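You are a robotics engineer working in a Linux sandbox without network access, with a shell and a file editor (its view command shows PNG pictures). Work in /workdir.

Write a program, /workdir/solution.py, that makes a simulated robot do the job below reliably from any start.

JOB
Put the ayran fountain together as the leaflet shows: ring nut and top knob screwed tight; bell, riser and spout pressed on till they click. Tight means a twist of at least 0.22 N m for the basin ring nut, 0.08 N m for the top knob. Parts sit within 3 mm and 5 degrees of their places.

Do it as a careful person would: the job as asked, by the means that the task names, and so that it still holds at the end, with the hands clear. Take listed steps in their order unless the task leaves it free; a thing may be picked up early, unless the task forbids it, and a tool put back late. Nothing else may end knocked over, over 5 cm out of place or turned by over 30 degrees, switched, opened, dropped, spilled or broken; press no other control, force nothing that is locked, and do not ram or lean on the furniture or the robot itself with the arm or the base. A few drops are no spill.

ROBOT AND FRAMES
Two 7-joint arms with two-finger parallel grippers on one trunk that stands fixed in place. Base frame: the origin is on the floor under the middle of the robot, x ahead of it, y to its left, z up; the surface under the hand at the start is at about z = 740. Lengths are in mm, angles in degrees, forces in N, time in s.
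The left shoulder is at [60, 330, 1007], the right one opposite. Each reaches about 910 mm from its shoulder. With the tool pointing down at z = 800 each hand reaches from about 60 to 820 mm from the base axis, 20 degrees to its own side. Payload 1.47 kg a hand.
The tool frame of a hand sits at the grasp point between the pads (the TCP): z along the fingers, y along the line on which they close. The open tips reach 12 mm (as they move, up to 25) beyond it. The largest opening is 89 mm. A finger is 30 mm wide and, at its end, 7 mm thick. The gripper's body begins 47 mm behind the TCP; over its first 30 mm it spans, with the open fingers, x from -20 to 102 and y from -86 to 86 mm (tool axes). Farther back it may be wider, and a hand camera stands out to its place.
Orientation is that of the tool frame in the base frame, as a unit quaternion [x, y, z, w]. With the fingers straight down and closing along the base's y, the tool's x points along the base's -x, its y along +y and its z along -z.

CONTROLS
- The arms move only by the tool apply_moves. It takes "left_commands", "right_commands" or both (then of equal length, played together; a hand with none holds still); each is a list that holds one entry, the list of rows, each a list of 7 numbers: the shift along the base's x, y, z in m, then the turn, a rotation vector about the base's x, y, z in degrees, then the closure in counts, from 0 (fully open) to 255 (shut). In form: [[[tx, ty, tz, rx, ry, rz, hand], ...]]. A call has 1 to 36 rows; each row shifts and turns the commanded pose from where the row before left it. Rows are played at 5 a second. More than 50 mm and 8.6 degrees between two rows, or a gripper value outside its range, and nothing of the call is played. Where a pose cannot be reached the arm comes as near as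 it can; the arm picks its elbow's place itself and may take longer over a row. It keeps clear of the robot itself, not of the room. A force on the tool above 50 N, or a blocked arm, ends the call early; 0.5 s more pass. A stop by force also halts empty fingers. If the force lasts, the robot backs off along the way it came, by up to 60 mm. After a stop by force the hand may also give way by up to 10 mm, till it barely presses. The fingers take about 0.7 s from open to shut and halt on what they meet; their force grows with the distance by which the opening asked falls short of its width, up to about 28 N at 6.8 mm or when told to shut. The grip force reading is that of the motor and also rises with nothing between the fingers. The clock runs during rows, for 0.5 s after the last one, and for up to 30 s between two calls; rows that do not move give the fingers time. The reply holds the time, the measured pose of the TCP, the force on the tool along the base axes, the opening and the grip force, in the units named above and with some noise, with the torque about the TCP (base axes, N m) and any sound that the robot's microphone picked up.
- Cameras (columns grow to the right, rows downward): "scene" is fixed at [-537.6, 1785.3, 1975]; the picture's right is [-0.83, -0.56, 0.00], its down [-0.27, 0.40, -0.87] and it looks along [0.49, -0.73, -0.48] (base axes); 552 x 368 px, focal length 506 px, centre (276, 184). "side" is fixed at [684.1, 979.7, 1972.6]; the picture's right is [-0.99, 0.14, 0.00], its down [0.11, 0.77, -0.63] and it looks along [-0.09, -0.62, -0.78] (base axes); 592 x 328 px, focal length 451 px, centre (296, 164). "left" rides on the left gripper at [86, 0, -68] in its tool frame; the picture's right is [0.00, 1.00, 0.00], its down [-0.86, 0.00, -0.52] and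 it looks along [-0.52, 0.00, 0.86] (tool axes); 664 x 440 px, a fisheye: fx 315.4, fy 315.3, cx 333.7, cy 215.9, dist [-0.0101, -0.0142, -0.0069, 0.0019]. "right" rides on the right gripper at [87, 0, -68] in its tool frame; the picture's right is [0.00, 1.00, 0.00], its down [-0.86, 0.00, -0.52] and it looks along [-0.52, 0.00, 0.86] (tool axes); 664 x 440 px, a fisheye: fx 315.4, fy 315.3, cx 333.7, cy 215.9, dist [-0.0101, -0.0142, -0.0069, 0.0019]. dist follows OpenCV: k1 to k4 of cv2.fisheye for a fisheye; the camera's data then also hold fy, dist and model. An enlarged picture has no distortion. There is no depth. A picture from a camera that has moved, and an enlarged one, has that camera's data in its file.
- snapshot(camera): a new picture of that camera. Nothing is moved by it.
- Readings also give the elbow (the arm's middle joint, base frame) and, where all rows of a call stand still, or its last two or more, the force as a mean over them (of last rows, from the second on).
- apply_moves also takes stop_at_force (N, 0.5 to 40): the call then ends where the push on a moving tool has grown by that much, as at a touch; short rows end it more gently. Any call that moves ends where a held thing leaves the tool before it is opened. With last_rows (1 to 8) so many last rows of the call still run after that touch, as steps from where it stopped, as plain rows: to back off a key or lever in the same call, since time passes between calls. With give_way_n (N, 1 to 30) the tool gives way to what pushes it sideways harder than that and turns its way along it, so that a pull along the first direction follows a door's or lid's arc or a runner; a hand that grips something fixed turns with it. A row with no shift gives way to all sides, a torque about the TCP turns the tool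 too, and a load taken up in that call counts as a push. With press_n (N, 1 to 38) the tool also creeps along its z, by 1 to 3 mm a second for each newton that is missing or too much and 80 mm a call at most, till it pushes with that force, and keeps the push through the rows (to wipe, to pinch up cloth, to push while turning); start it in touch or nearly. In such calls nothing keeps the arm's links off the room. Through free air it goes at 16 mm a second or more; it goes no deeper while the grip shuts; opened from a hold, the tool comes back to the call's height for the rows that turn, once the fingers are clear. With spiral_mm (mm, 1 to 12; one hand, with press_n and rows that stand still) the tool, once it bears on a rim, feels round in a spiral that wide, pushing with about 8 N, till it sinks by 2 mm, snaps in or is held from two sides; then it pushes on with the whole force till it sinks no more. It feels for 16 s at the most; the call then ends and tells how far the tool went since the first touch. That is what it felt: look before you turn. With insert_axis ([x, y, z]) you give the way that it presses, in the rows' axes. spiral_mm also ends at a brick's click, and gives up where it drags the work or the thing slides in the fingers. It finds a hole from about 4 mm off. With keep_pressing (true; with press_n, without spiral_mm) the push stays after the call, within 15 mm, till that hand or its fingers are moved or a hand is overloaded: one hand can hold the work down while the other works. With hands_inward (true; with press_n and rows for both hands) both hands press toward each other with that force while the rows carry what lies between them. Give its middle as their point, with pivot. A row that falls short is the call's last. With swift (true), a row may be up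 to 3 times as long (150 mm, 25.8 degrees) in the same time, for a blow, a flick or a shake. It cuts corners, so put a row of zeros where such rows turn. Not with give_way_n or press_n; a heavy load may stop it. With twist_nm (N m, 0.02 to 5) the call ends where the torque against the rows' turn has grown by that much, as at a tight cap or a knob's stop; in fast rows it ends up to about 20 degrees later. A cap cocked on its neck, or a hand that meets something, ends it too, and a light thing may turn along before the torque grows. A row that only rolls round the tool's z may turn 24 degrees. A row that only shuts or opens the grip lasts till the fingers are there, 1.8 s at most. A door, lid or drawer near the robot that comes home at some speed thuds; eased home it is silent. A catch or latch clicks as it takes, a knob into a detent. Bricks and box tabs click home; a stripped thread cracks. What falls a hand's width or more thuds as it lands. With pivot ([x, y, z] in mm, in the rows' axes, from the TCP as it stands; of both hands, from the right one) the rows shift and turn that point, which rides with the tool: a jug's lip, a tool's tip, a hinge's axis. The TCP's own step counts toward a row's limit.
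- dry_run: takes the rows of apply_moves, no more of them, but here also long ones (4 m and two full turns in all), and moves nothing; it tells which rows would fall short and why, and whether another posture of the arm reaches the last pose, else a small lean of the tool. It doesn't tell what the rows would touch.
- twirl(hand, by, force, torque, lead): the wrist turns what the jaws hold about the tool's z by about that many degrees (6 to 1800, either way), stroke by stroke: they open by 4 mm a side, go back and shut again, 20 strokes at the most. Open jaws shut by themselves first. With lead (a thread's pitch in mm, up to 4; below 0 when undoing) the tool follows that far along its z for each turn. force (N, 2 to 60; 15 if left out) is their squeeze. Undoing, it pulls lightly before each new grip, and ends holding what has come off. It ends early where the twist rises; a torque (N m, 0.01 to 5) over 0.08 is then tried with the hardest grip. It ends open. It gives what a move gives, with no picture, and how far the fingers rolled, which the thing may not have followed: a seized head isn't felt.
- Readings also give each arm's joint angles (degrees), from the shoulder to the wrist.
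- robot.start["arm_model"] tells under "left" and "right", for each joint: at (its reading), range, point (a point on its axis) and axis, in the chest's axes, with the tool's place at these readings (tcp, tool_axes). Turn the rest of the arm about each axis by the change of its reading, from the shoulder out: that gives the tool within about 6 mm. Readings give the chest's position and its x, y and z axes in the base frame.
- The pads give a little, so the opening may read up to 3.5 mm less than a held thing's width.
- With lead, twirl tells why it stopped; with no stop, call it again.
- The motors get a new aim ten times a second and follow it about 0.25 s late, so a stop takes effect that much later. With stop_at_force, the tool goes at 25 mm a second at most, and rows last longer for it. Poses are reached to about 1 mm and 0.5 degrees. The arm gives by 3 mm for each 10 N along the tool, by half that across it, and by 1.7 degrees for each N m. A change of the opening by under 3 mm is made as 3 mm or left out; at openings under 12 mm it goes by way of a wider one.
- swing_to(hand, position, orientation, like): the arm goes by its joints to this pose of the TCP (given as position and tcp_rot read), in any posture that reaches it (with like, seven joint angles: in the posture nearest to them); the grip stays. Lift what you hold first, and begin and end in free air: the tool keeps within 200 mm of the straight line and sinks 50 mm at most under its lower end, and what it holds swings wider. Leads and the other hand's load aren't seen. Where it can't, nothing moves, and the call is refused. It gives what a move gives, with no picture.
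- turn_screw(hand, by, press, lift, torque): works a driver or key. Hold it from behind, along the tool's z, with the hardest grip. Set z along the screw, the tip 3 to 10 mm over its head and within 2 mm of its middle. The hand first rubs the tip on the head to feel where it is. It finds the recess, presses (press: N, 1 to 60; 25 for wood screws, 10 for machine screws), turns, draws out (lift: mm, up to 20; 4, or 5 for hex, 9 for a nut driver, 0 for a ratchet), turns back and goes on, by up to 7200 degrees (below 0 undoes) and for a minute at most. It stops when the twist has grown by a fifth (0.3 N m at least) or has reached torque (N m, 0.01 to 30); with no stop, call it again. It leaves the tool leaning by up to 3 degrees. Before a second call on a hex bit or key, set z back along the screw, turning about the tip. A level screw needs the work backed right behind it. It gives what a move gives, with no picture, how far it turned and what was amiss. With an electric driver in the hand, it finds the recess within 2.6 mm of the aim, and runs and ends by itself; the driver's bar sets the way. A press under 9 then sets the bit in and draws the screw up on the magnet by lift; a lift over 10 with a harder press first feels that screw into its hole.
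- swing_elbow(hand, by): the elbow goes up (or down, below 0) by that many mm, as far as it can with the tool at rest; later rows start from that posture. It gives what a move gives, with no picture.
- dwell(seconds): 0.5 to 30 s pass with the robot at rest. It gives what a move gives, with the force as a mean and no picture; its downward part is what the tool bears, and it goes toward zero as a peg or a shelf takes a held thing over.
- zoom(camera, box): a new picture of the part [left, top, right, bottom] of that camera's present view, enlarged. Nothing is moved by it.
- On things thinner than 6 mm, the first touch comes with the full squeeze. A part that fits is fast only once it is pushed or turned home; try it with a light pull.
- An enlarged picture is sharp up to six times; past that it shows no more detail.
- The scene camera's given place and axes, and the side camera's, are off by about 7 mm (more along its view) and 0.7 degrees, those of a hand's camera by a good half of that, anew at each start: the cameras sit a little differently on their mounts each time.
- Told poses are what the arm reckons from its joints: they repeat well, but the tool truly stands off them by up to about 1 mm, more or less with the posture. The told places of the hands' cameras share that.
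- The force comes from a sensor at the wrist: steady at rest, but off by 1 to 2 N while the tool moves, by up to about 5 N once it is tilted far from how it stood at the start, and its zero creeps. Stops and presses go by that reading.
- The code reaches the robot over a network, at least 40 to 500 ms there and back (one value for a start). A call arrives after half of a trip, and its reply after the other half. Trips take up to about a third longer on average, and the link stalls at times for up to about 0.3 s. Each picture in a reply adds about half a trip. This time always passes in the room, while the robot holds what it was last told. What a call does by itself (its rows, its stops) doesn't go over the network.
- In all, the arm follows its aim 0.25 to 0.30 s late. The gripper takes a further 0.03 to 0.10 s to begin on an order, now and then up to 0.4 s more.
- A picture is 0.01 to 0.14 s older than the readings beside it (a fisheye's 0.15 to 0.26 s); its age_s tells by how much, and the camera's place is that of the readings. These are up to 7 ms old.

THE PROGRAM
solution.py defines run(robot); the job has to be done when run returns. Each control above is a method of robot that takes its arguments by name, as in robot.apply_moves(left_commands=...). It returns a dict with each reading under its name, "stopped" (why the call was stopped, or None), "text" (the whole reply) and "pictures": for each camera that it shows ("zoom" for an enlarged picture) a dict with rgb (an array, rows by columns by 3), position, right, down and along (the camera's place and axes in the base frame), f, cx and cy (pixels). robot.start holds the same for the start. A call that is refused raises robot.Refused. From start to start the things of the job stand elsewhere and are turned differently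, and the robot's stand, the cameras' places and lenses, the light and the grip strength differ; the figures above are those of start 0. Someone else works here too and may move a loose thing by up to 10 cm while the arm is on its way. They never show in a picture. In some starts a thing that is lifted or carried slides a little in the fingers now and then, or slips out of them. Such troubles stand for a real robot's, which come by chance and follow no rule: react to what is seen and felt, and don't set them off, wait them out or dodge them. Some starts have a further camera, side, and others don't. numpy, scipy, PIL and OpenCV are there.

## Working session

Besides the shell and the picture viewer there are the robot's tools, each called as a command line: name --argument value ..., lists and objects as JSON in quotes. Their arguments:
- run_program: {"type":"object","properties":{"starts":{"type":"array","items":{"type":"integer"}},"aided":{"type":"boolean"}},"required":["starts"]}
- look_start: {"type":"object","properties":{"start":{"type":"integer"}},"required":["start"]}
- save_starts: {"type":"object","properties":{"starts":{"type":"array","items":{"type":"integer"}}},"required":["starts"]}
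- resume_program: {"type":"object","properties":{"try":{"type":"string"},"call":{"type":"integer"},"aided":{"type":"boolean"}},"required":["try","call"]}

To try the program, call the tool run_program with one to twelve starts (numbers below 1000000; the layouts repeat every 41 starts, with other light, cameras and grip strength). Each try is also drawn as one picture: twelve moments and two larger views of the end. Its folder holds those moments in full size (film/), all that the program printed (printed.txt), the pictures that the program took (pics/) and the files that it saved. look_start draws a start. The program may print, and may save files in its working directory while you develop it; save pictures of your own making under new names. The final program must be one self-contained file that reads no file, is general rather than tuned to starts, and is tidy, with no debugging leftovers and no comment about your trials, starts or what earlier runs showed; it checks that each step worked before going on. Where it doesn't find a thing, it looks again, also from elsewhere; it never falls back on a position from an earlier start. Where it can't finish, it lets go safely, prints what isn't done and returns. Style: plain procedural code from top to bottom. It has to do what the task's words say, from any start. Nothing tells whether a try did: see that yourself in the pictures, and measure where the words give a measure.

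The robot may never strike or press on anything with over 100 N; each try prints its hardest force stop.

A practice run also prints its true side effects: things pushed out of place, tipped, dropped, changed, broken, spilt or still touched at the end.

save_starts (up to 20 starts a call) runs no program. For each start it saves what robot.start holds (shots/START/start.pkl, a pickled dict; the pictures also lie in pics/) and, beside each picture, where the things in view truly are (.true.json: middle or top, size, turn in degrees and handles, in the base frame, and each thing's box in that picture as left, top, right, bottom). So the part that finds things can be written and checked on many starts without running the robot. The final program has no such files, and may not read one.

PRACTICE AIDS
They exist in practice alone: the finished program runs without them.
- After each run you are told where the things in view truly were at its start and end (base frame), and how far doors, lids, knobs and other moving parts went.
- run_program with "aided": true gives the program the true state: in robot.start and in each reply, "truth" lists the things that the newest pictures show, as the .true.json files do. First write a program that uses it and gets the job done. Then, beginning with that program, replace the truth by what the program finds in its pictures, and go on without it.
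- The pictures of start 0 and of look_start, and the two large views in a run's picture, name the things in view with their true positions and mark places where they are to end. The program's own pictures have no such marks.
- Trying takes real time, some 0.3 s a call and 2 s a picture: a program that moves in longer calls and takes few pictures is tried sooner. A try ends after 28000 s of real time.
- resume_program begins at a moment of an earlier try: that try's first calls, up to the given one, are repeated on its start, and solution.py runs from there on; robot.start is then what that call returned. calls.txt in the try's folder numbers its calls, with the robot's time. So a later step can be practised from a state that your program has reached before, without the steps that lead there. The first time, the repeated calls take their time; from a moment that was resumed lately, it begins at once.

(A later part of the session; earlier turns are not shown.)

```bash
cd /workdir; cat src/60_plan.py src/70_handle.py
```

```text
# ------------------------------------------------------------------ planning
def cloud(name):
    """Points all over a thing's surface, in its own frame."""
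    if name in job.clouds:
        return job.clouds[name]
    if name == "leaflet":
        sheet = [y * Y + w * UP_THE_SHEET for y in np.linspace(-210, 210, 43) for w in np.linspace(0, 300, 31)]
        prop = [(x, y, z) for y in (-210, 210) for x in range(10, 191, 10) for z in range(0, min(265, 2 * x), 10)]
        points = [sheet, prop]
    else:
        corners = np.array(THINGS[name]["profile"], float)
        gap = np.clip(corners[:, 0].max() / 12, 3, 7)
        points = []
        for a, b in zip(corners, np.roll(corners, -1, 0)):
            for r, z in np.linspace(a, b, int(np.linalg.norm(b - a) / gap) + 1, endpoint=False):
                around = np.linspace(0, 2 * np.pi, 4 * int(1.5 * r / gap + 1), endpoint=False)
                points.append(np.c_[r * np.cos(around), r * np.sin(around), z + 0 * around])
        for a, b, radius in rods_of(name):
            for centre in np.linspace(a, b, int(np.linalg.norm(b - a) / gap) + 2):
                points.append(centre + radius * np.vstack([np.eye(3), -np.eye(3)]) if radius else [centre])
    job.clouds[name] = np.vstack(points)
    return job.clouds[name]


def size(name):
    """The radius of the ball that holds the thing."""
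    return np.linalg.norm(cloud(name) - Z * height(name) / 2, axis=1).max()


def surroundings(things, without=()):
    return np.vstack([(0, 0, 0)] + [carry(frame, cloud(name)) for name, frame in things.items() if name not in without])


def seat(name, base):
    return shifted(base, Z * THINGS[name]["seat"])


def gap_to_boxes(frame, boxes, points):
    """The least distance, up to 30 mm, from the points to boxes that are given in the frame."""
    local = carry(inverse(frame), points)
    local = local[((local > boxes[:, 0].min(0) - 30) & (local < boxes[:, 1].max(0) + 30)).all(1)][:, None]
    outside = np.maximum(np.maximum(boxes[:, 0] - local, local - boxes[:, 1]), 0)
    return np.sqrt((outside ** 2).sum(2).min(initial=900))


def lowest(frame, boxes):
    return frame[2, 3] + (boxes * frame[2, :3]).min(1).sum(1).min()


def room(hand, frame, opening, points, sweep=0.0):
    """The gap between the points and the arm, which comes to this pose along the tool's z."""
    boxes = hand_boxes(opening)
    boxes[:, 0, 2] -= sweep
    wrist, _, forearm, _ = posture(hand, frame[:3, 3], frame[:3, 2])
    arm = min(np.linalg.norm(points - wrist + back * forearm, axis=1).min() for back in (0, 90)) - 70
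    return min(gap_to_boxes(frame, boxes, points), arm)


def backed(frame, distance):
    return frame @ pose(-distance * Z)


def pinches(name, frame, leaning):
    """Tool poses that take the thing, each with the length of its axis that the pads then cover."""
    thickness, low, high = THINGS[name]["grip"]
    end = tip(thickness)
    if name == "basin":
        rim = aimed((87, 0, 25), (-0.38, 0, -0.925), Y)
        return [(backed(frame @ turn(Z, yaw) @ rim @ turn(Z, flip), end), 20)
                for yaw in range(0, 360, 10) for flip in (0, 180)]
    pitches = (0, -10, 10, -20, 20, -30, 30, -40, 40) if leaning else (0,)
    if lies(frame):
        yaws, floor = heading(frame[:3, 2]) + np.array([0, 180]), TABLE + 2.5
        rolls, slides = ((0, -10, 10, -18, 18, -26, 26), range(-24, 25, 4)) if leaning else ((0,), (0,))
        low, high = (low, high) if leaning else (THINGS[name]["share"] - 30, THINGS[name]["share"])
    else:
        yaws = heading(frame[:3, 1]) + np.arange(0, 360, 180 if name == "spout" else 15)
        floor = frame[2, 3] + low + 2.2
        rolls, slides = (0,), (0, -5, 5, -10, 10) if leaning else (0,)
    stretch = carry(frame, np.outer(np.linspace(low, high, 24), Z))
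    fingers = hand_boxes(thickness + 10)
    fingers[:, 1, 2] += end - tip(thickness + 10)
    results = []
    for yaw, roll, pitch in product(yaws, rolls, pitches):
        tilted = pose(stretch.mean(0)) @ turn(Z, yaw) @ turn(X, roll) @ turn(Y, 180 + pitch)
        for slide in slides:
            grip = tilted @ pose(slide * X)
            grip = backed(grip, (lowest(grip, fingers[[0, 1, 4, 5]]) - floor) / grip[2, 2])
            local = carry(inverse(grip), stretch)
            covered = (high - low) * np.mean((np.abs(local[:, 0]) < 14) & (local[:, 2] < end - 0.8))
            if covered >= 4.5:
                results.append((grip, covered - 0.1 * abs(slide)))
    return results


def best_grip(hand, name, frame, others, leaning, near=None):
    """The easiest way for the hand to take the thing from among the other points, as (cost, pose, opening)."""
    options = pinches(name, frame, leaning)
    grips = np.array([grip for grip, _ in options]).reshape(-1, 4, 4)
    strains = np.maximum(strain(hand, grips), strain(hand, shifted(grips, 60 * Z)))
    costs = (angle(grips[:, :3, 2], -Z) + 25 * strains ** 2 + 0.03 * np.abs(roll_of(hand, grips))
             - 3 * np.minimum([covered for _, covered in options], 10))
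    if near is not None:
        costs += 0.3 * angle(grips[:, :3, 0], near[:3, 0])
    thickness = THINGS[name]["grip"][0]
    own = carry(frame, cloud(name))
    others = others[np.linalg.norm(others - frame[:3, 3], axis=1) < 600]
    best = (np.inf, None, None)
    for k in np.argsort(costs):
        if costs[k] >= best[0]:
            break
        if strains[k] >= 1 or name != "basin" and gap_to_boxes(grips[k], hand_boxes(thickness + 4), own) < 0.8:
            continue
        for spare, cost in ((20, 0), (14, 1), (9, 6)):
            boxes = hand_boxes(thickness + spare)
            gap = min(room(hand, grips[k], thickness + spare, others, 70),
                      room(hand, shifted(grips[k], 50 * Z), thickness, others))
            if gap >= 3 and lowest(grips[k], boxes) > TABLE + 1 and gap_to_boxes(grips[k], boxes, own) > 0.8:
                cost += costs[k] + 3 * max(0, 12 - gap)
                best = min(best, (cost, grips[k], thickness + spare), key=lambda option: option[0])
    return best


def taker(frame):
    return HELPER if lies(frame) else BUILDER


def at_turn_of(name):
    """All that will be in the way when it is this part's turn, or till then."""
    things = {**job.at, **{earlier: seat(earlier, job.site) for earlier in ["base"] + ORDER[:ORDER.index(name)]}}
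    track = [carry(frame, cloud("base")) for frame in np.linspace(job.at["base"], job.site, 4)]
    return np.vstack([surroundings(things, [name]), *track[:3 * (apart(job.at["base"], job.site) > 10)]])


def is_handy(name, frame):
    """Whether a part that rests like this can be taken for mounting when its turn comes."""
    others = at_turn_of(name)
    free = cKDTree(others).query(carry(frame, cloud(name)))[0].min() > 3
    return free and best_grip(taker(frame), name, frame, others, False)[1] is not None


def free_spot(hand):
    """Where the hand should set down its load."""
    name, rest, opening = job.held[hand].name, job.held[hand].rest, job.held[hand].opening
    points = np.vstack([surroundings(job.at), at_turn_of(name), *job.blocked])
    spots = np.array(list(product(*(np.arange(low, high, 20) for low, high in job.zone.T))))
    centre = middle(name, rest) * (1, 1, 0)
    margin = cKDTree(points[:, :2]).query(spots)[0] - np.linalg.norm((carry(rest, cloud(name)) - centre)[:, :2], axis=1).max()
    spots, margin = spots[margin > 12], margin[margin > 12]
    frames = np.array([pose((*spot, 0)) @ turn(Z, yaw) @ pose(-centre) @ rest
                       for spot in spots for yaw in range(0, 360, 30)])
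    grips = frames @ inverse(job.held[hand].hold)
    strains = np.maximum(strain(hand, grips), strain(hand, shifted(grips, 50 * Z)))
    for next_hand in (taker(rest), hand):
        distance = np.linalg.norm(spots - job.shoulder[next_hand][:2], axis=1)
        costs = 40 * strains ** 2 + 0.03 * np.abs(roll_of(hand, grips)) + np.repeat(
            0.06 * np.linalg.norm(spots - centre[:2], axis=1) + 0.6 * np.maximum(0, 60 - margin)
            + 0.4 * np.maximum(0, np.abs(distance - 480) - 130), 12)
        for k in np.argsort(costs + 1e3 * (strains >= 0.9))[:150]:
            if strains[k] < 0.9 and room(hand, grips[k], opening, points, 70) > 8 and (
                    is_handy(name, frames[k]) if next_hand == taker(rest)
                    else best_grip(hand, name, frames[k], points, False)[1] is not None):
                return frames[k]
    return rest


def choose_site():
    """Where to build: on the spot if the builder reaches it, or else where the base is most easily slid."""
    base = job.at["base"]
    stretch = base[:2, 3] - job.shoulder[BUILDER][:2]
    if np.linalg.norm(stretch) < 650 or "basin" in job.built:
        return base
    shifts = grid(X, Y, 300, 15)
    shifts = shifts[np.abs(np.linalg.norm(stretch + shifts[:, :2], axis=1) - 520) < 100]
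    tracks = base[:2, 3] + shifts[:, None, :2] * np.linspace(0.1, 1, 10)[:, None]
    costs = 0.1 * np.linalg.norm(shifts, axis=1)
    for name in set(job.at) - set(job.built):
        gaps = cKDTree(carry(job.at[name], cloud(name))[:, :2]).query(tracks)[0]
        costs += (gaps.min(1) < 92) * {"stand": 1000, "leaflet": 1000, "basin": 40}.get(name, 8)
        costs += (gaps[:, -1] < 115) * 8
    return shifted(base, shifts[costs.argmin()])


def raised(hand, frame, level):
    """The pose lifted to the level, and drawn toward the shoulder as far as the arm needs."""
    frame = shifted(frame, Z * max(0, level - frame[2, 3]))
    while posture(hand, frame[:3, 3], frame[:3, 2])[1] > 638:
        frame = shifted(frame, 5 * unit((job.shoulder[hand] - frame[:3, 3]) * (1, 1, 0)))
    return frame


def route(hand, goal):
    """Poses that bring the hand and its load to the goal, well over all that lies about."""
    points = surroundings(job.at)
    tree, start, opening = cKDTree(points), tool(hand), width(hand)
    load = carry(job.held[hand].hold, cloud(job.held[hand].name)) if hand in job.held else np.zeros((1, 3))
    load = load[::len(load) // 400 + 1]
    far = np.linalg.norm(goal[:2, 3] - start[:2, 3]) > 40
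    best = (-np.inf, None)
    for level in TABLE + np.array([0, 120, 160, 200, 250, 300, 360]):
        frames, roll = [start], present_roll(hand)
        for stop in (raised(hand, start, level), raised(hand, goal, level), goal):
            if not np.allclose(stop, frames[-1], atol=0.01):
                frames += glide(hand, frames[-1], stop, roll)
                roll = roll_of(hand, stop)
        gaps = [min(room(hand, frame, opening, points),
                    tree.query(carry(frame, load), distance_upper_bound=30)[0].min()) for frame in frames]
        across = [frame for frame in frames
                  if min(np.linalg.norm(frame[:2, 3] - end[:2, 3]) for end in (start, goal)) > 15]
        over = min([min(lowest(frame, hand_boxes(opening)), carry(frame, load)[:, 2].min()) for frame in across],
                   default=np.inf) - TABLE
        worth = min(20, min(gaps) + 20 - min(20, gaps[0], gaps[-1])) - max(0, 72 - over) * far
        if worth > best[0] + 1:
            best = (worth, frames[1:], min(gaps))
        if worth > 19:
            break
    if best[2] < 1 < min(gaps[0], gaps[-1]):
        raise Trouble("no clear way for the %s arm" % hand)
    return best[1]


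# ------------------------------------------------------------------ handling
def other(hand):
    return HELPER if hand == BUILDER else BUILDER


def load_pose(hand):
    return tool(hand) @ job.held[hand].hold


def grips_something(hand):
    """Whether something keeps the fingers from the opening that was asked of them."""
    return width(hand) > OPEN - 0.349 * job.closure[hand] + 1.2 and job.reading[hand + "_finger_force"] > 1.5


def check_load(hand):
    if hand in job.held and not grips_something(hand):
        raise Trouble("the %s slipped out of the fingers" % job.held.pop(hand).name)


def follow_route(hand, goal):
    reply = play(hand, rows_through(hand, route(hand, goal)), 2)
    check_load(hand)
    if reply["stopped"] or apart(tool(hand), goal) > 8:
        raise Trouble("the %s arm did not get there (%s)" % (hand, reply["stopped"]))


def travel(hand, goal):
    """Go to the goal; an arm that has wound up on its ways to and fro is first unwound in free air."""
    if abs(job.reading[hand + "_joint angles"][2]) > 45:
        follow_route(hand, raised(hand, tool(hand), 1070))
        call("swing_to", hand=hand, position=job.reading[hand + "_position"],
             orientation=job.reading[hand + "_tcp_rot"], like=elbow_up_joints(hand))
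    follow_route(hand, goal)


def park(hand):
    goal = rolled(hand, np.array([300, 390 * SIDE[hand], 1080.0]), -Z, 0)
    if apart(tool(hand), goal) > 20:
        travel(hand, goal)


def all_but(name):
    return [(thing, frame) for thing, frame in job.at.items() if thing not in (name, "leaflet")]


def turned_guesses(name, frame, turns):
    """The pose turned about the vertical through the thing's middle, where that makes a difference."""
    centre = pose(middle(name, frame))
    turns = turns if lies(frame) or "rods" in THINGS[name] else [0]
    return [centre @ turn(Z, degrees) @ inverse(centre) @ frame for degrees in turns]


def look_closely(hand, name):
    """Measure a thing that should be about where it was last seen."""
    frame = job.at[name]
    view = picture_of(hand, carry(frame, cloud(name)), 14, all_but(name))
    guesses = turned_guesses(name, frame, range(-15, 16, 5))
    score, found = locate(view, model_of(name), guesses, np.eye(3), 14, (3, 3, 0.7, 0, 0, 6))
    if score < FAIR:
        raise Trouble("the %s is not where it was" % name)
    job.at[name] = shifted(found, Z * (frame[2, 3] - found[2, 3]))


def look_in_hand(hand):
    """Measure how the part sits between the pads; tells whether it could be seen there."""
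    name, hold = job.held[hand].name, job.held[hand].hold
    model, pads = model_of(name), tool(hand) @ pose(Z * (tip(width(hand)) - 8))
    if name == "gasket":
        hold = aimed(hold[:3, 3], hold[:3, 2], X)
        model = dict(model, squash=(1, width(hand) / THINGS[name]["grip"][0], 1))
    frame, axes = tool(hand) @ hold, tool(hand)[:3, :3]
    if name == "basin":
        model = dict(model, pivot=carry(inverse(frame), pads[:3, 3]))
    view = picture_of(hand, carry(frame, cloud(name)[np.hypot(*cloud(name).T[:2]) < 75]), 10)
    guesses = [pads @ turn(Y, degrees) @ inverse(pads) @ frame for degrees in (0, -2, 2, -5, 5, -10, 10, -17, 17)]
    kept = locate(view, model, [frame], view["axes"], 0, (0.7, 0.7, 0.5, 2, 2, 2), 0.35)
    slid = locate(view, model, guesses, axes[:, [0, 2, 1]], 8, (3, 1.5, 0.5, 1.5, 3, 4), 0.7)
    score, found = slid if slid[0] > kept[0] + 0.06 else kept
    if score >= FAIR:
        job.held[hand].hold = inverse(tool(hand)) @ found
    return score >= FAIR


def squeeze(hand, name):
    """Shut the fingers on the part, gently on the rubber gasket, and tell whether they hold it properly."""
    thickness = THINGS[name]["grip"][0]
    set_opening(hand, thickness - 3.6 if name == "gasket" else 0)
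    play(hand, [], 3)
    return grips_something(hand) and -4.5 < width(hand) - thickness < 2.5


def take_up(hand, name, frame, rest, opening):
    """Note that the hand holds the part, which can be set down as in the pose rest; the pads have centred it."""
    hold = inverse(tool(hand)) @ frame
    hold = hold if name == "basin" else shifted(hold, -Y * middle(name, hold)[1])
    job.held[hand] = SimpleNamespace(name=name, hold=hold, rest=rest, opening=opening)


def pick(hand, name, leaning):
    park(other(hand))
    grip = None
    for _ in range(4):
        _, wanted, opening = best_grip(hand, name, job.at[name], surroundings(job.at, [name]), leaning, grip)
        if wanted is None:
            raise Trouble("no room to take the %s" % name)
        set_opening(hand, opening)
        if grip is not None and apart(wanted, grip) < 6 > angle(wanted[:3, 0], grip[:3, 0]):
            break
        grip = wanted
        travel(hand, raised(hand, backed(grip, 60), 0))
        look_closely(hand, name)
    depth = 45 if name == "basin" else 28
    line(hand, backed(wanted, depth), rest=2)
    settle(hand, backed(wanted, depth), 0.9)
    reply = line(hand, wanted, step=5, stop_at_force=6)
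    reached = not reply["stopped"] or apart(tool(hand), wanted) < 2.5
    if not (reached and squeeze(hand, name)):
        set_opening(hand, opening)
        line(hand, backed(wanted, 60))
        raise Trouble("the fingers missed the %s" % name)
    frame = job.at.pop(name)
    take_up(hand, name, frame, frame, opening)


def lift(hand, rise):
    line(hand, shifted(tool(hand), Z * rise), step=10)
    check_load(hand)


def let_go(hand, frame):
    """Leave the part at this pose and draw the hand back."""
    load = job.held.pop(hand)
    job.at[load.name] = frame
    set_opening(hand, load.opening)
    line(hand, backed(tool(hand), 65), step=12, rest=2)


def set_down(hand):
    """Put the hand's load on a free spot of the table."""
    load, spot = job.held[hand], free_spot(hand)
    travel(hand, shifted(spot, 40 * Z) @ inverse(load.hold))
    seen = look_in_hand(hand)
    goal = spot @ inverse(load.hold)
    line(hand, shifted(goal, 30 * Z), step=10, rest=0)
    line(hand, shifted(goal, -2 * Z), step=3, stop_at_force=7 if load.name == "basin" else 3)
    if seen and tool(hand)[2, 3] > goal[2, 3] + 6:
        job.blocked.append(spot[:3, 3])
        lift(hand, 50)
        raise Trouble("something lies where the %s was to go" % load.name)
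    let_go(hand, spot)


def easier_hand(name):
    frame, others = job.at[name], surroundings(job.at, [name])
    return min((BUILDER, HELPER),
               key=lambda hand: best_grip(hand, name, frame, others, True)[0] + 20 * (hand != taker(frame)))


def relocate(name):
    """Bring a part that is too far off or hemmed in to where it can be taken for mounting."""
    hand = easier_hand(name)
    pick(hand, name, True)
    lift(hand, 45)
    set_down(hand)


def slide_base():
    """Draw the base to the site by its post."""
    hand = easier_hand("base")
    pick(hand, "base", True)
    shift = (job.site - load_pose(hand))[:3, 3] * (1, 1, 0)
    line(hand, shifted(tool(hand), shift), step=6, rest=3)
    let_go(hand, pose((*load_pose(hand)[:2, 3], TABLE), job.site[:3, :3]))
    look_closely(hand, "base")
    if apart(job.at["base"], job.site) > 20:
        raise Trouble("the base did not slide all the way")
    job.site = job.at["base"]


def reach_to(name):
    """The height on a part down to which the builder's tips go when they take it from the helper."""
    return max(THINGS[name]["grip"][1], THINGS[name]["share"]) + 2.2


def end_on(name, frame):
    """The builder's pose for taking the part from its top, the camera facing ahead."""
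    across = frame[:3, 1] * np.sign(frame[0, 1]) if name == "spout" else X
    return aimed(carry(frame, Z * (reach_to(name) + tip(THINGS[name]["grip"][0]))), -frame[:3, 2], across)


def meeting_pose(name):
    """Where the helper holds the part out: low down, clear of everything and not over the basin."""
    hold, points = job.held[HELPER].hold, surroundings(job.at)
    options = []
    for spot in product((340, 400, 460, 520), range(-180, 181, 60), (850, 900, 960, 1020)):
        giving = aimed(spot, (0, 1, -1), np.sign(hold[0, 2]) * (Y + Z))
        taking = end_on(name, giving @ hold)
        limits = max(strain(hand, backed(frame, back))
                     for hand, frame in ((HELPER, giving), (BUILDER, taking)) for back in (0, 80))
        gap = min(room(HELPER, giving, 50, points, 70), room(BUILDER, taking, 50, points, 90))
        over_basin = np.linalg.norm(spot[:2] - job.at["base"][:2, 3]) < 150
        options.append((-100 * limits ** 2 - 10 * max(0, 25 - gap) - 0.2 * spot[2] - 40 * over_basin, giving))
    return best_of(options)[1]


def hand_over(name):
    """Pass the part from the helper, which holds it from the side, to the builder."""
    opening = THINGS[name]["grip"][0] + 16
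    travel(HELPER, meeting_pose(name))
    if not look_in_hand(HELPER):
        raise Trouble("the %s does not sit in the fingers as it should" % name)
    frame = load_pose(HELPER)
    set_opening(BUILDER, opening)
    travel(BUILDER, backed(end_on(name, frame), height(name) - reach_to(name) + 35))
    check_load(HELPER)
    view = picture_of(BUILDER, carry(frame, cloud(name)), 10)
    score, frame = locate(view, model_of(name), [frame], view["axes"], 7, (2, 2, 1, 1.5, 1.5, 1.5), 0.7)
    if score < FAIR:
        raise Trouble("the %s is not where the helper should hold it" % name)
    goal = end_on(name, frame)
    line(BUILDER, backed(goal, height(name) - reach_to(name) + 8), rest=2)
    line(BUILDER, backed(goal, 6), step=5, rest=2, stop_at_force=5)
    settle(BUILDER, backed(goal, 6), 0.7)
    line(BUILDER, goal, step=3, rest=2, stop_at_force=4)
    if apart(tool(BUILDER), goal) > 3 or not squeeze(BUILDER, name):
        set_opening(BUILDER, opening)
        line(BUILDER, backed(goal, 90))
        raise Trouble("the builder missed the %s" % name)
    del job.held[HELPER]
    take_up(BUILDER, name, frame, pose((*frame[:2, 3], TABLE)), opening)
    set_opening(HELPER, THINGS[name]["grip"][0] + 11)
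    line(HELPER, backed(tool(HELPER), 70), step=12)
    check_load(BUILDER)
    park(HELPER)


def make_handy(name):
    for _ in range(2):
        if not is_handy(name, job.at[name]):
            relocate(name)


def fetch(name):
    """Get the part into the builder's fingers, along the tool's axis."""
    make_handy(name)
    if lies(job.at[name]):
        pick(HELPER, name, False)
        lift(HELPER, 45)
        hand_over(name)
        if name != "knob":
            return
        # Two hands leave each other too little of the knob, so it is stood up and taken anew.
        set_down(BUILDER)
    pick(BUILDER, name, False)
    lift(BUILDER, 45)
```

```bash
cd /workdir; cat src/75_survey.py; cat src/50_camera.py
```

```text
# ------------------------------------------------------------ finding things
def coloured(view, colour):
    """The pixels that may belong to a thing of this colour; grey things only show by their edges."""
    balanced = view["smooth"] / np.median(view["smooth"], axis=(0, 1))
    hue, saturation, value = cv2.split(cv2.cvtColor(balanced.astype(np.float32), cv2.COLOR_RGB2HSV))
    if colour in HUES:
        return (np.abs((hue - HUES[colour] + 180) % 360 - 180) < 8 + 15 * (colour == "green")) & (saturation > 0.2)
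    pale = cv2.dilate(saturation, np.ones((7, 7))) < 0.25
    return pale & (value < 0.5 if colour == "black" else np.abs(edge_field(view, 1)) > 0.6)


def likely_spots(view, name, level, known):
    """Spots at this level where the picture shows most of the thing's colour, the known things aside."""
    mask = coloured(view, THINGS[name]["colour"]).astype(np.uint8)
    for thing, frame in known.items():
        hull = cv2.convexHull(np.clip(project(view, carry(frame, cloud(thing))), -9e3, 9e3).astype(np.int32))
        cv2.fillConvexPoly(mask, hull, 0)
        cv2.polylines(mask, [hull], True, 0, 7)
    spots = np.stack(np.meshgrid(np.arange(220, 980, 2.0), np.arange(-720, 720, 2.0), level), -1)[:, :, 0]
    middles = spots + Z * min(height(name) / 2, 20)
    pixels = project(view, middles).astype(np.float32)
    found = cv2.remap(mask, pixels[..., 0], pixels[..., 1], cv2.INTER_NEAREST) > 0
    found[found] = ~hidden(view, middles[found])
    share = cv2.GaussianBlur(found.astype(np.float32), (0, 0), min(size(name), 60) / 4)
    peaks = (share > 0.06) & (share == cv2.dilate(share, np.ones((21, 21))))
    return spots[peaks][np.argsort(-share[peaks])][:6]


def scan(view, name, spot, reach, cell):
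    """The best fit of the thing near the spot, whichever way it may rest; what is hidden counts against it."""
    thing, step = THINGS[name], 180 * cell / max(size(name), 25)
    yaws = np.arange(0, 360 / thing["fold"], step) if "fold" in thing else [0]
    yaws = np.arange(-24, 24, step) if name == "leaflet" else yaws
    guesses = [resting(name, spot, yaw, False) for yaw in yaws]
    if "lying" in thing:
        guesses += [resting(name, spot, yaw, True) for yaw in np.arange(0, 360, step)]
    return locate(dict(view, hands=[]), model_of(name), guesses, np.eye(3), reach, (3, 3, 0.3, 0, 0, 6), cell)


def find(hand, wide, name, level, known):
    """Look for the thing in a wide picture, then in an enlarged one; returns (score, pose)."""
    if name == "leaflet":
        fits = [scan(wide, name, np.array([850, y, level]), 120, 4) for y in range(-300, 301, 150)]
    else:
        fits = [scan(wide, name, spot, 10 + 0.4 * size(name), 2) for spot in likely_spots(wide, name, level, known)]
    score, frame = best_of(fits)
    if score < 0.15:
        return 0.0, None
    points = carry(frame, cloud(name))
    close = picture_of(hand, points[points[:, 2] < level + 130], 15)
    return scan(close, name, np.r_[middle(name, frame)[:2], level], 10, 1.5 if name == "leaflet" else 1)


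def move_camera(hand, position, outward):
    """Bring the hand's camera here, looking down and by this slope toward the hand's own side."""
    park(other(hand))
    camera = aimed(position, (0, outward * SIDE[hand], -1), -SIDE[hand] * X)
    travel(hand, raised(hand, camera @ inverse(job.camera[hand]), 0))


def move_fountain(position):
    shift = np.r_[position[:2] - job.at["base"][:2, 3], 0]
    for name in job.built:
        job.at[name] = shifted(job.at[name], shift)


def survey():
    """Find the fountain and all that lies about, from more places if something is missing."""
    anchor = "basin" if "basin" in job.built else "base"
    found = {name: (0.0, None) for name in SEARCH_ORDER if name == anchor or name not in job.built}
    for count, (hand, x, y) in enumerate(LOOKOUTS):
        if min(score for score, _ in found.values()) > (SURE if count < 4 else FAIR):
            break
        move_camera(hand, (x, y, 1160), 0.27)
        corners = [(x + dx, y + SIDE[hand] * dy, TABLE) for dx, dy in ((-350, 0), (380, 0), (0, -270), (0, 330))]
        wide = picture_of(hand, corners, 0)
        for name in found:
            known = {thing: frame for thing, (score, frame) in found.items() if score > SURE}
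            if name not in known:
                level = TABLE + THINGS[name]["seat"] if name == anchor else TABLE
                found[name] = best_of([found[name], find(hand, wide, name, level, known)])
    if found[anchor][0] <= FAIR:
        raise Trouble("the %s is nowhere to be seen" % anchor)
    fountain = {name: job.at.get(name, pose(TABLE * Z)) for name in job.built}
    job.at = {name: frame for name, (score, frame) in found.items() if score > FAIR} | fountain
    move_fountain(found[anchor][1][:3, 3])
    if job.zone is None:
        places = np.array([frame[:2, 3] for frame in job.at.values()])
        job.zone = np.array([places.min(0) - 40, places.max(0) + 40])


def look_for_label():
    """Look at the base from both sides and note its turn: the pale label on its wall faces its -y."""
    centre, yaws = job.at["base"][:3, 3], np.arange(0, 360, 2)
    outward = np.array([turn(Z, yaw)[:3, 0] for yaw in yaws])
    evidence = np.zeros(len(yaws))
    for hand in (HELPER, BUILDER):
        move_camera(hand, centre + (0, 280 * SIDE[hand], 330), -0.6)
        view = picture_of(hand, [centre], 160, all_but("base"))
        blue = coloured(view, "blue")
        for wall in (centre + 86 * outward + z * Z for z in (14, 24, 34)):
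            pixels = project(view, wall)
            seen = in_picture(view, pixels) & (angle(outward, unit(view["eye"] - wall)) < 82) & ~hidden(view, wall)
            column, row = pixels[seen].round().astype(int).T
            evidence[seen] += np.where(blue[row, column], -1, 1)
    fit = sum(np.roll(evidence, k) * (1 - abs(k) / 30) for k in range(-30, 31))
    job.at["base"] = pose(centre) @ turn(Z, yaws[fit.argmax()] + 90)


# ---------------------------------------------------------- the hand cameras
def told_camera(picture):
    axes = np.c_[picture["right"], picture["down"], picture["along"]]
    return pose(picture["position"], Rotation.from_matrix(axes).as_matrix())


def picture_of(hand, points, margin, screens=()):
    """An enlarged picture that covers the points (base frame) and a margin round them, ready for fitting."""
    lens = job.lens[hand]
    local = carry(inverse(tool(hand) @ job.camera[hand]), points)
    off_axis = np.hypot(local[:, :1], local[:, 1:2]) + 1e-9
    pixels = (lens["cx"], lens["cy"]) + lens["f"] * np.arctan2(off_axis, local[:, 2:]) * local[:, :2] / off_axis
    size = lens["rgb"].shape[1::-1]
    border = lens["f"] * margin / np.linalg.norm(local, axis=1, keepdims=True)
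    low = np.clip((pixels - border).min(0), 0, np.subtract(size, 40))
    high = np.clip((pixels + border).max(0), low + 40, size)
    picture = call("zoom", camera=hand, box=[int(v) for v in (*low, *high)])["pictures"]["zoom"]
    camera = tool(hand) @ job.camera[hand]
    rgb = np.ascontiguousarray(picture["rgb"], np.uint8)
    hands = [(tool(h), hand_boxes(width(h))[:-1 if h == hand else None]) for h in (BUILDER, HELPER)]
    return dict(rgb=rgb, smooth=cv2.GaussianBlur(rgb.astype(np.float32), (0, 0), 1.2), fields={},
                eye=camera[:3, 3], axes=camera[:3, :3], f=picture["f"], hands=hands,
                centre=np.array([picture["cx"], picture["cy"]]) - 0.5, screens=list(screens))


def calibrate(hand):
    """Measure how the camera sits on the hand, from the outline of the open fingers."""
    edges = [(np.multiply(a, (1, side, 1)), np.multiply(b, (1, side, 1)), 0)
             for a, b in FINGER_EDGES for side in (-1, 1)]
    fingers = dict(profile=[], rods=edges, solid=None, pivot=np.zeros(3))
    job.camera[hand] = job.told_mount[hand]
    view = picture_of(hand, carry(tool(hand), [(20, y, z) for y, z in ((-75, -30), (75, -30), (0, 15), (0, -55))]), 0)
    view["hands"] = []
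    guesses = [shifted(tool(hand), depth * view["axes"][:, 2]) for depth in np.arange(-20, 20.1, 1.25)]
    score, seen = locate(view, fingers, guesses, view["axes"], 9, (3, 3, 3, 0.7, 0.7, 0.7), 0.7)
    job.camera[hand] = inverse(seen) @ tool(hand) @ job.told_mount[hand]
    return score


def begin(robot):
    job.robot, job.reading = robot, robot.start
    job.models, job.lens, job.told_mount, job.camera, job.shoulder = {}, {}, {}, {}, {}
    job.clouds, job.at, job.held, job.built = {}, {}, {}, ["base"]
    job.closure, job.zone, job.blocked = {BUILDER: 0, HELPER: 0}, None, []
    for hand in (BUILDER, HELPER):
        job.shoulder[hand] = np.add(robot.start["chest position"], robot.start["arm_model"][hand]["point"][0])
        job.lens[hand] = robot.start["pictures"][hand]
        job.camera[hand] = job.told_mount[hand] = inverse(tool(hand)) @ told_camera(job.lens[hand])
```

```bash
cd /workdir; cat src/40_vision.py; tail -40 solution.py; ls runs | tail -12; cat tools/lg.sh tools/ev.sh tools/ov.sh
```

```text
# ----------------------------------------------------------- outline fitting
def solid_of(profile):
    """The half section as a bitmap of 8 cells a millimetre, a little shrunk."""
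    corners = np.round(np.array(profile, float) * 8).astype(np.int32)
    radius, top = corners.max(0) + 3
    bitmap = cv2.fillPoly(np.zeros((top + 1, radius), np.uint8), [corners + (0, 1)], 1)
    return cv2.erode(bitmap, np.ones((3, 3), np.uint8))[1:]


def model_of(name):
    if name not in job.models:
        profile = THINGS[name]["profile"]
        job.models[name] = dict(THINGS[name], rods=rods_of(name), solid=solid_of(profile) if profile else None,
                                pivot=Z * height(name) / 2)
    return job.models[name]


def behind_solid(solid, points, eye):
    """Which points a body of revolution hides from the eye, all in the body's frame."""
    top, radius = np.array(solid.shape) / 8
    bound, rays = np.hypot(top / 2, radius), unit(eye - points)
    nearest = dot(Z * top / 2 - points, rays)
    result = np.linalg.norm(points + rays * nearest - Z * top / 2, axis=1) < bound
    along = np.maximum(nearest[result] - bound, 0) + np.cumsum(np.linspace(0.35, max(0.35, bound / 35), 140))
    samples = points[result, None] + rays[result, None] * along[..., None]
    row = np.round(samples[..., 2] * 8).astype(int)
    column = np.round(np.hypot(samples[..., 0], samples[..., 1]) * 8).astype(int)
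    result[result] = solid[np.clip(row, -1, solid.shape[0] - 1), np.minimum(column, solid.shape[1] - 1)].any(1)
    return result


def behind_box(low, high, points, eye):
    """Which points a box hides from the eye, all in the box's frame."""
    span = eye - points + 1e-9
    ends = np.stack([(low - points) / span, (high - points) / span])
    enter, leave = ends.min(0).max(1), ends.max(0).min(1)
    return (enter < leave) & (leave > 0) & (enter < 1)


def hidden(view, points):
    """Which points (base frame) the hands and what else stands in the view hide."""
    result = np.zeros(len(points), bool)
    for tool, boxes in view["hands"]:
        local, eye = carry(inverse(tool), points), carry(inverse(tool), view["eye"])
        for low, high in boxes:
            result |= behind_box(low, high, local, eye)
    for name, frame in view["screens"]:
        back = inverse(frame)
        result |= behind_solid(model_of(name)["solid"], carry(back, points), carry(back, view["eye"]))
    return result


def outline(view, model, frame):
    """Points on the model's visible edges, and the edges' directions there (base frame)."""
    eye = carry(inverse(frame), view["eye"])
    points, tangents = [], []

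    def add_line(a, b):
        count = int(np.clip(np.linalg.norm(b - a) / 1.5, 4, 24))
        points.append(a + np.linspace(0.1, 0.9, count)[:, None] * (b - a))
        tangents.append(np.tile(unit(b - a), (count, 1)))

    corners = np.array(model["profile"], float).reshape(-1, 2)
    sides = unit(np.roll(corners, -1, 0) - corners)
    for (r, z), (r1, z1), before, after in zip(corners, np.roll(corners, -1, 0), np.roll(sides, 1, 0), sides):
        if r == 0:
            continue
        count, depth = model.get("lobes", (0, 0)) if r > 0.9 * corners[:, 0].max() and z < 16 else (0, 0)
        a = np.linspace(0, 2 * np.pi, int(np.clip(3 * r + 4 * count, 12, max(70, 2 * r))), endpoint=False)[:, None]
        out, along = np.cos(a) * X + np.sin(a) * Y, np.cos(a) * Y - np.sin(a) * X
        ring = (r + depth * (1 + np.cos(count * a))) * out + z * Z
        facing = [dot(eye - ring, rise * out - spread * Z)[:, 0] > 0 for spread, rise in (before, after)]
        shows = (count > 0 or angle(before, after) > 42) | (facing[0] != facing[1])
        points.append(ring[shows])
        tangents.append(unit(r * along - depth * count * np.sin(count * a) * out)[shows])
        if r1 > 0 and z1 - z > 2:
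            grazing = (r + (r1 - r) / (z1 - z) * (eye[2] - z)) / np.hypot(eye[0], eye[1])
            for side in (-1, 1) if abs(grazing) < 1 else ():
                b = np.arctan2(eye[1], eye[0]) + side * np.arccos(grazing)
                out = np.array([np.cos(b), np.sin(b), 0])
                crest = 1.7 * depth * (r == r1)
                add_line((r + crest) * out + z * Z, (r1 + crest) * out + z1 * Z)
    for a, b, radius in model["rods"]:
        for side in (-1, 1) if radius else (0,):
            aside = side * radius * unit(np.cross(b - a, eye - a))
            add_line(a + aside, b + aside)
    points, tangents = np.vstack(points), np.vstack(tangents)
    if model["solid"] is not None:
        seen = ~behind_solid(model["solid"], points, eye)
        points, tangents = points[seen], tangents[seen]
    points, tangents = carry(frame, points * model.get("squash", 1)), tangents @ frame[:3, :3].T
    seen = ~hidden(view, points)
    return points[seen], tangents[seen]


def project(view, points):
    local = (points - view["eye"]) @ view["axes"]
    return view["centre"] + view["f"] * local[..., :2] / np.maximum(local[..., 2:], 1e-3)


def normals(view, points, tangents):
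    along = unit(project(view, points + 0.1 * tangents) - project(view, points) + 1e-9)
    return np.c_[-along[:, 1], along[:, 0]]


def in_picture(view, pixels):
    return ((pixels > 4) & (pixels < np.array(view["rgb"].shape[1::-1]) - 5)).all(-1)


def edge_field(view, blur):
    """Per pixel, how clearly an edge runs there (0 to 1) times the phasor of twice its direction."""
    blur = round(max(1.0, blur), 1)
    if blur not in view["fields"]:
        image = cv2.GaussianBlur(view["rgb"].astype(np.float32), (0, 0), blur)
        gx, gy = (cv2.Sobel(image, cv2.CV_32F, *order, scale=blur / 8) for order in ((1, 0), (0, 1)))
        field = (gx * gx - gy * gy).sum(2) + 2j * (gx * gy).sum(2)
        field /= np.abs(field) + 4 + 3 * np.median(np.abs(field))
        field[[0, -1]] = field[:, [0, -1]] = 0
        view["fields"][blur] = field.astype(np.complex64)
    return view["fields"][blur]


def match(view, points, tangents, shifts, blur):
    """For each shift of the outline, how well the picture's edges run along it (up to 1)."""
    field = edge_field(view, blur)
    normal = normals(view, points, tangents)
    phasor = ((normal[:, 0] - 1j * normal[:, 1]) ** 2).astype(np.complex64)
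    local = ((points - view["eye"]) @ view["axes"]).astype(np.float32)
    local = local + (shifts @ view["axes"]).astype(np.float32)[:, None]
    scale = view["f"] / np.maximum(local[..., 2], 1)
    column, row = (np.clip(local[..., k] * scale + view["centre"][k] + 0.5, 0, field.shape[1 - k] - 1).astype(int)
                   for k in (0, 1))
    return (field[row, column] @ phasor).real / len(points)


def grid(first, second, reach, cell):
    """Shifts along two directions, out to the reach."""
    ticks = np.arange(-round(reach / cell), round(reach / cell) + 1) * cell
    a, b = (v.ravel() for v in np.meshgrid(ticks, ticks))
    return (np.outer(a, first) + np.outer(b, second))[np.hypot(a, b) <= reach + cell / 2]


def scale_at(view, point):
    """Pixels a millimetre."""
    return view["f"] / max((point - view["eye"]) @ view["axes"][:, 2], 1)


def search(view, model, guesses, shifts, cell):
    """Each guess at its best shift, as (score, pose), the best first."""
    blur = 0.6 * cell * scale_at(view, carry(guesses[0], model["pivot"]))
    results = []
    for guess in guesses:
        points, tangents = outline(view, model, guess)
        if len(points) > 20:
            some = slice(None, None, len(points) // 130 + 1)
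            scores = match(view, points[some], tangents[some], shifts, blur)
            results.append((scores.max(), shifted(guess, shifts[scores.argmax()])))
    return sorted(results, key=lambda result: -result[0])


def nearest_edges(view, pixels, normal, reach):
    """How far along each normal the most telling edge lies, in pixels, and how strong it is."""
    steps = np.arange(-reach - 1, reach + 1.01, 0.5)
    line = (pixels[:, None] + normal[:, None] * steps[:, None]).astype(np.float32)
    colours = cv2.remap(view["smooth"], line[..., 0], line[..., 1], cv2.INTER_LINEAR,
                        borderMode=cv2.BORDER_REPLICATE)
    slope, steps = np.linalg.norm(colours[:, 4:] - colours[:, :-4], axis=2) / 2, steps[3:-3]
    before, here, after = slope[:, :-2], slope[:, 1:-1], slope[:, 2:]
    peaks = here * (here >= before) * (here >= after)
    k = np.arange(len(pixels)), (peaks / (peaks + 10) * np.exp(-0.5 * (steps / (0.6 * reach)) ** 2)).argmax(1)
    fine = 0.5 * (before[k] - after[k]) / np.minimum(before[k] - 2 * here[k] + after[k], -1e-6)
    return steps[k[1]] + 0.5 * np.clip(fine, -0.5, 0.5), peaks[k]


def refine(view, model, frame, axes, spread, slack):
    """Pull the model onto the picture's edges; returns (score, pose).

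    spread is how far the pose may well be off along (mm) and about (degrees) the three
    axes, and slack how far from the model (mm) an edge is looked for at first.
    """
    spread = np.r_[spread[:3], np.radians(spread[3:])] + 1e-6
    scale = scale_at(view, carry(frame, model["pivot"]))
    moved = np.zeros(6)
    for reach in np.geomspace(max(3.0, slack * scale), 3.0, 7):
        points, tangents = outline(view, model, frame)
        seen = in_picture(view, project(view, points))
        if seen.sum() < 20:
            return 0.0, frame
        points, tangents, pivot = points[seen], tangents[seen], carry(frame, model["pivot"])
        pixels, normal = project(view, points), normals(view, points, tangents)
        offset, strength = nearest_edges(view, pixels, normal, reach)
        weight = 0.5 * strength / (strength + 5) / (1 + (offset / (0.4 * reach)) ** 2) ** 2
        motions = [*axes.T, *(np.cross(axis, points - pivot) for axis in axes.T)]
        slopes = np.hstack([dot(project(view, points + 1e-3 * m) - pixels, normal) * 1e3 for m in motions])
        step = np.linalg.solve(slopes.T @ (slopes * weight[:, None]) + np.diag(spread ** -2),
                               slopes.T @ (weight * offset) - moved / spread ** 2)
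        moved += step
        frame = pose(pivot + axes @ step[:3]) @ turn(axes @ step[3:], np.degrees(1)) @ pose(-pivot) @ frame
    points, tangents = outline(view, model, frame)
    seen = in_picture(view, project(view, points))
    if seen.sum() < 20:
        return 0.0, frame
    score = match(view, points[seen], tangents[seen], np.zeros((1, 3)), 0.15 * scale)[0]
    return score * min(1.0, 2 * seen.mean()), frame


def locate(view, model, guesses, axes, reach, spread, cell=1.0):
    """Search round the guesses in the plane of the first two axes, then refine; returns (score, pose)."""
    first, second = axes.T[:2]
    spins = [turn(Z, degrees) for degrees in model.get("spins", [0])]
    fits = []
    for _, rough in search(view, model, guesses, grid(first, second, reach, cell), cell)[:3]:
        nearby = grid(first, second, 4 * cell, cell / 2)
        for _, fine in search(view, model, [rough @ spin for spin in spins], nearby, cell / 2)[:1]:
            score, fit = refine(view, model, fine, axes, spread, cell)
            fits.append((score, aimed(fit[:3, 3], fit[:3, 2], rough[:3, 0]) if "lobes" in model else fit))
    return best_of(fits)


def best_of(fits):
    return max(fits, key=lambda fit: fit[0], default=(0.0, None))
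        t=DEV.truth.get(NAMES[n])
        if t and n!='leaflet':
            log('CMP',n,'err',(middle(n,F)-t['centre']).round(1),'lies' if lies(F) else '','yaw %.0f'%heading(F[:3,2] if lies(F) else F[:3,0]),'true',t['yaw'])
        else: log('CMP',n,F[:3,3].round(0),'yaw %.1f'%heading(F[:3,0]), t and (t['centre'],t['yaw']))
def _wrap(fname):
    f=globals()[fname]
    def g(*a,**k):
        log('>>',fname,*[x for x in a if isinstance(x,(str,bool))],'call',DEV.n)
        if fname in('mount','survey','lay_out'): checkpoint(fname+'_'+''.join(x for x in a if isinstance(x,str))+'_%d'%DEV.n)
        try: r=f(*a,**k)
        except Exception as e:
            if not getattr(e,'seen',0): e.seen=1; log('!!',fname,type(e).__name__,e)
            raise
        if fname=='survey': compare()
        if fname=='lay_out': log('SITE',job.site[:3,3].round(0),'yaw %.0f'%heading(job.at['base'][:3,0]))
        if fname=='look_at_shaft': log('SHAFT yaw %.1f'%heading(job.at['base'][:3,0]))
        if fname=='lower': log('ABOVE %.1f'%above(a[1]))
        return r
    globals()[fname]=g
for _n in 'survey lay_out mount relocate slide_base hand_over set_down pick free_hands look_at_shaft look_for_label lower set_on check_seat'.split(): _wrap(_n)
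DEV.keep=True
def spin(H,deg,dz=0):
    J=list(job.reading[H+'_joint angles']); J[6]-=SIDE[H]*deg
    g=shifted(tool(H)@turn(Z,deg),dz*Z)
    r=call('swing_to',hand=H,position=[float(x) for x in g[:3,3]],orientation=[float(x) for x in Rotation.from_matrix(g[:3,:3]).as_quat()],like=[float(x) for x in J])
    log('   J',r[H+'_joint angles'],'tilt',(tool(H)[:2,2]*57.3).round(2))
    return r
def run(robot):
    restore(robot,'029_start0/cp_on_*.pkl'); place=job.place
    H=BUILDER
    log('   J',job.reading[H+'_joint angles'])
    for k in range(2): spin(H,70)
    true_of('knob'); true_of('spout')
    for k in range(4):
        set_opening(H,33)
        spin(H,job.reading[H+'_joint angles'][6]-150,-0.8)
        set_opening(H,0)
        for j in range(4 if k<2 else 1): spin(H,75 if k<2 else 300)
        true_of('knob'); true_of('spout')
    checkpoint('mid_%d'%DEV.n)
023_start37
024_start0
024_start17
025_start17
026_start0
027_start0
028_start0
029_start0
030_start0
031_start0
032_start0
033_start0
#!/bin/bash
# show the log of the newest (or given) run from a call number on
d=${2:-$(ls -d /workdir/runs/* | tail -1)}
awk -v n=${1:-0} '($1+0>=n){on=1} on' $d/log.txt | sed -e "s/'stop_at_force'/saf/; s/, /,/g; s/  */ /g" | cut -c1-${3:-330}
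#!/bin/bash
# events of a run
d=${1:-$(ls -d /workdir/runs/* | tail -1)}
grep -E "^(>> (mount|relocate|slide|survey)|!!|SITE|SHAFT|ABOVE)" $d/log.txt | sed 's/ call / @/; s/>> //' | tr '\n' ';' | tr -s ' '; echo; cat $d/printed.txt | tail -${2:-8}
#!/bin/bash
# montage of the newest run's overlays from a call number on
d=${4:-$(ls -d /workdir/runs/* | tail -1)}
python3 /workdir/tools/mont.py /tmp/m.png ${2:-4} ${3:-390} $(ls $d/o_* | awk -F'/o_' -v n=${1:-0} '($2+0>=n)')
```

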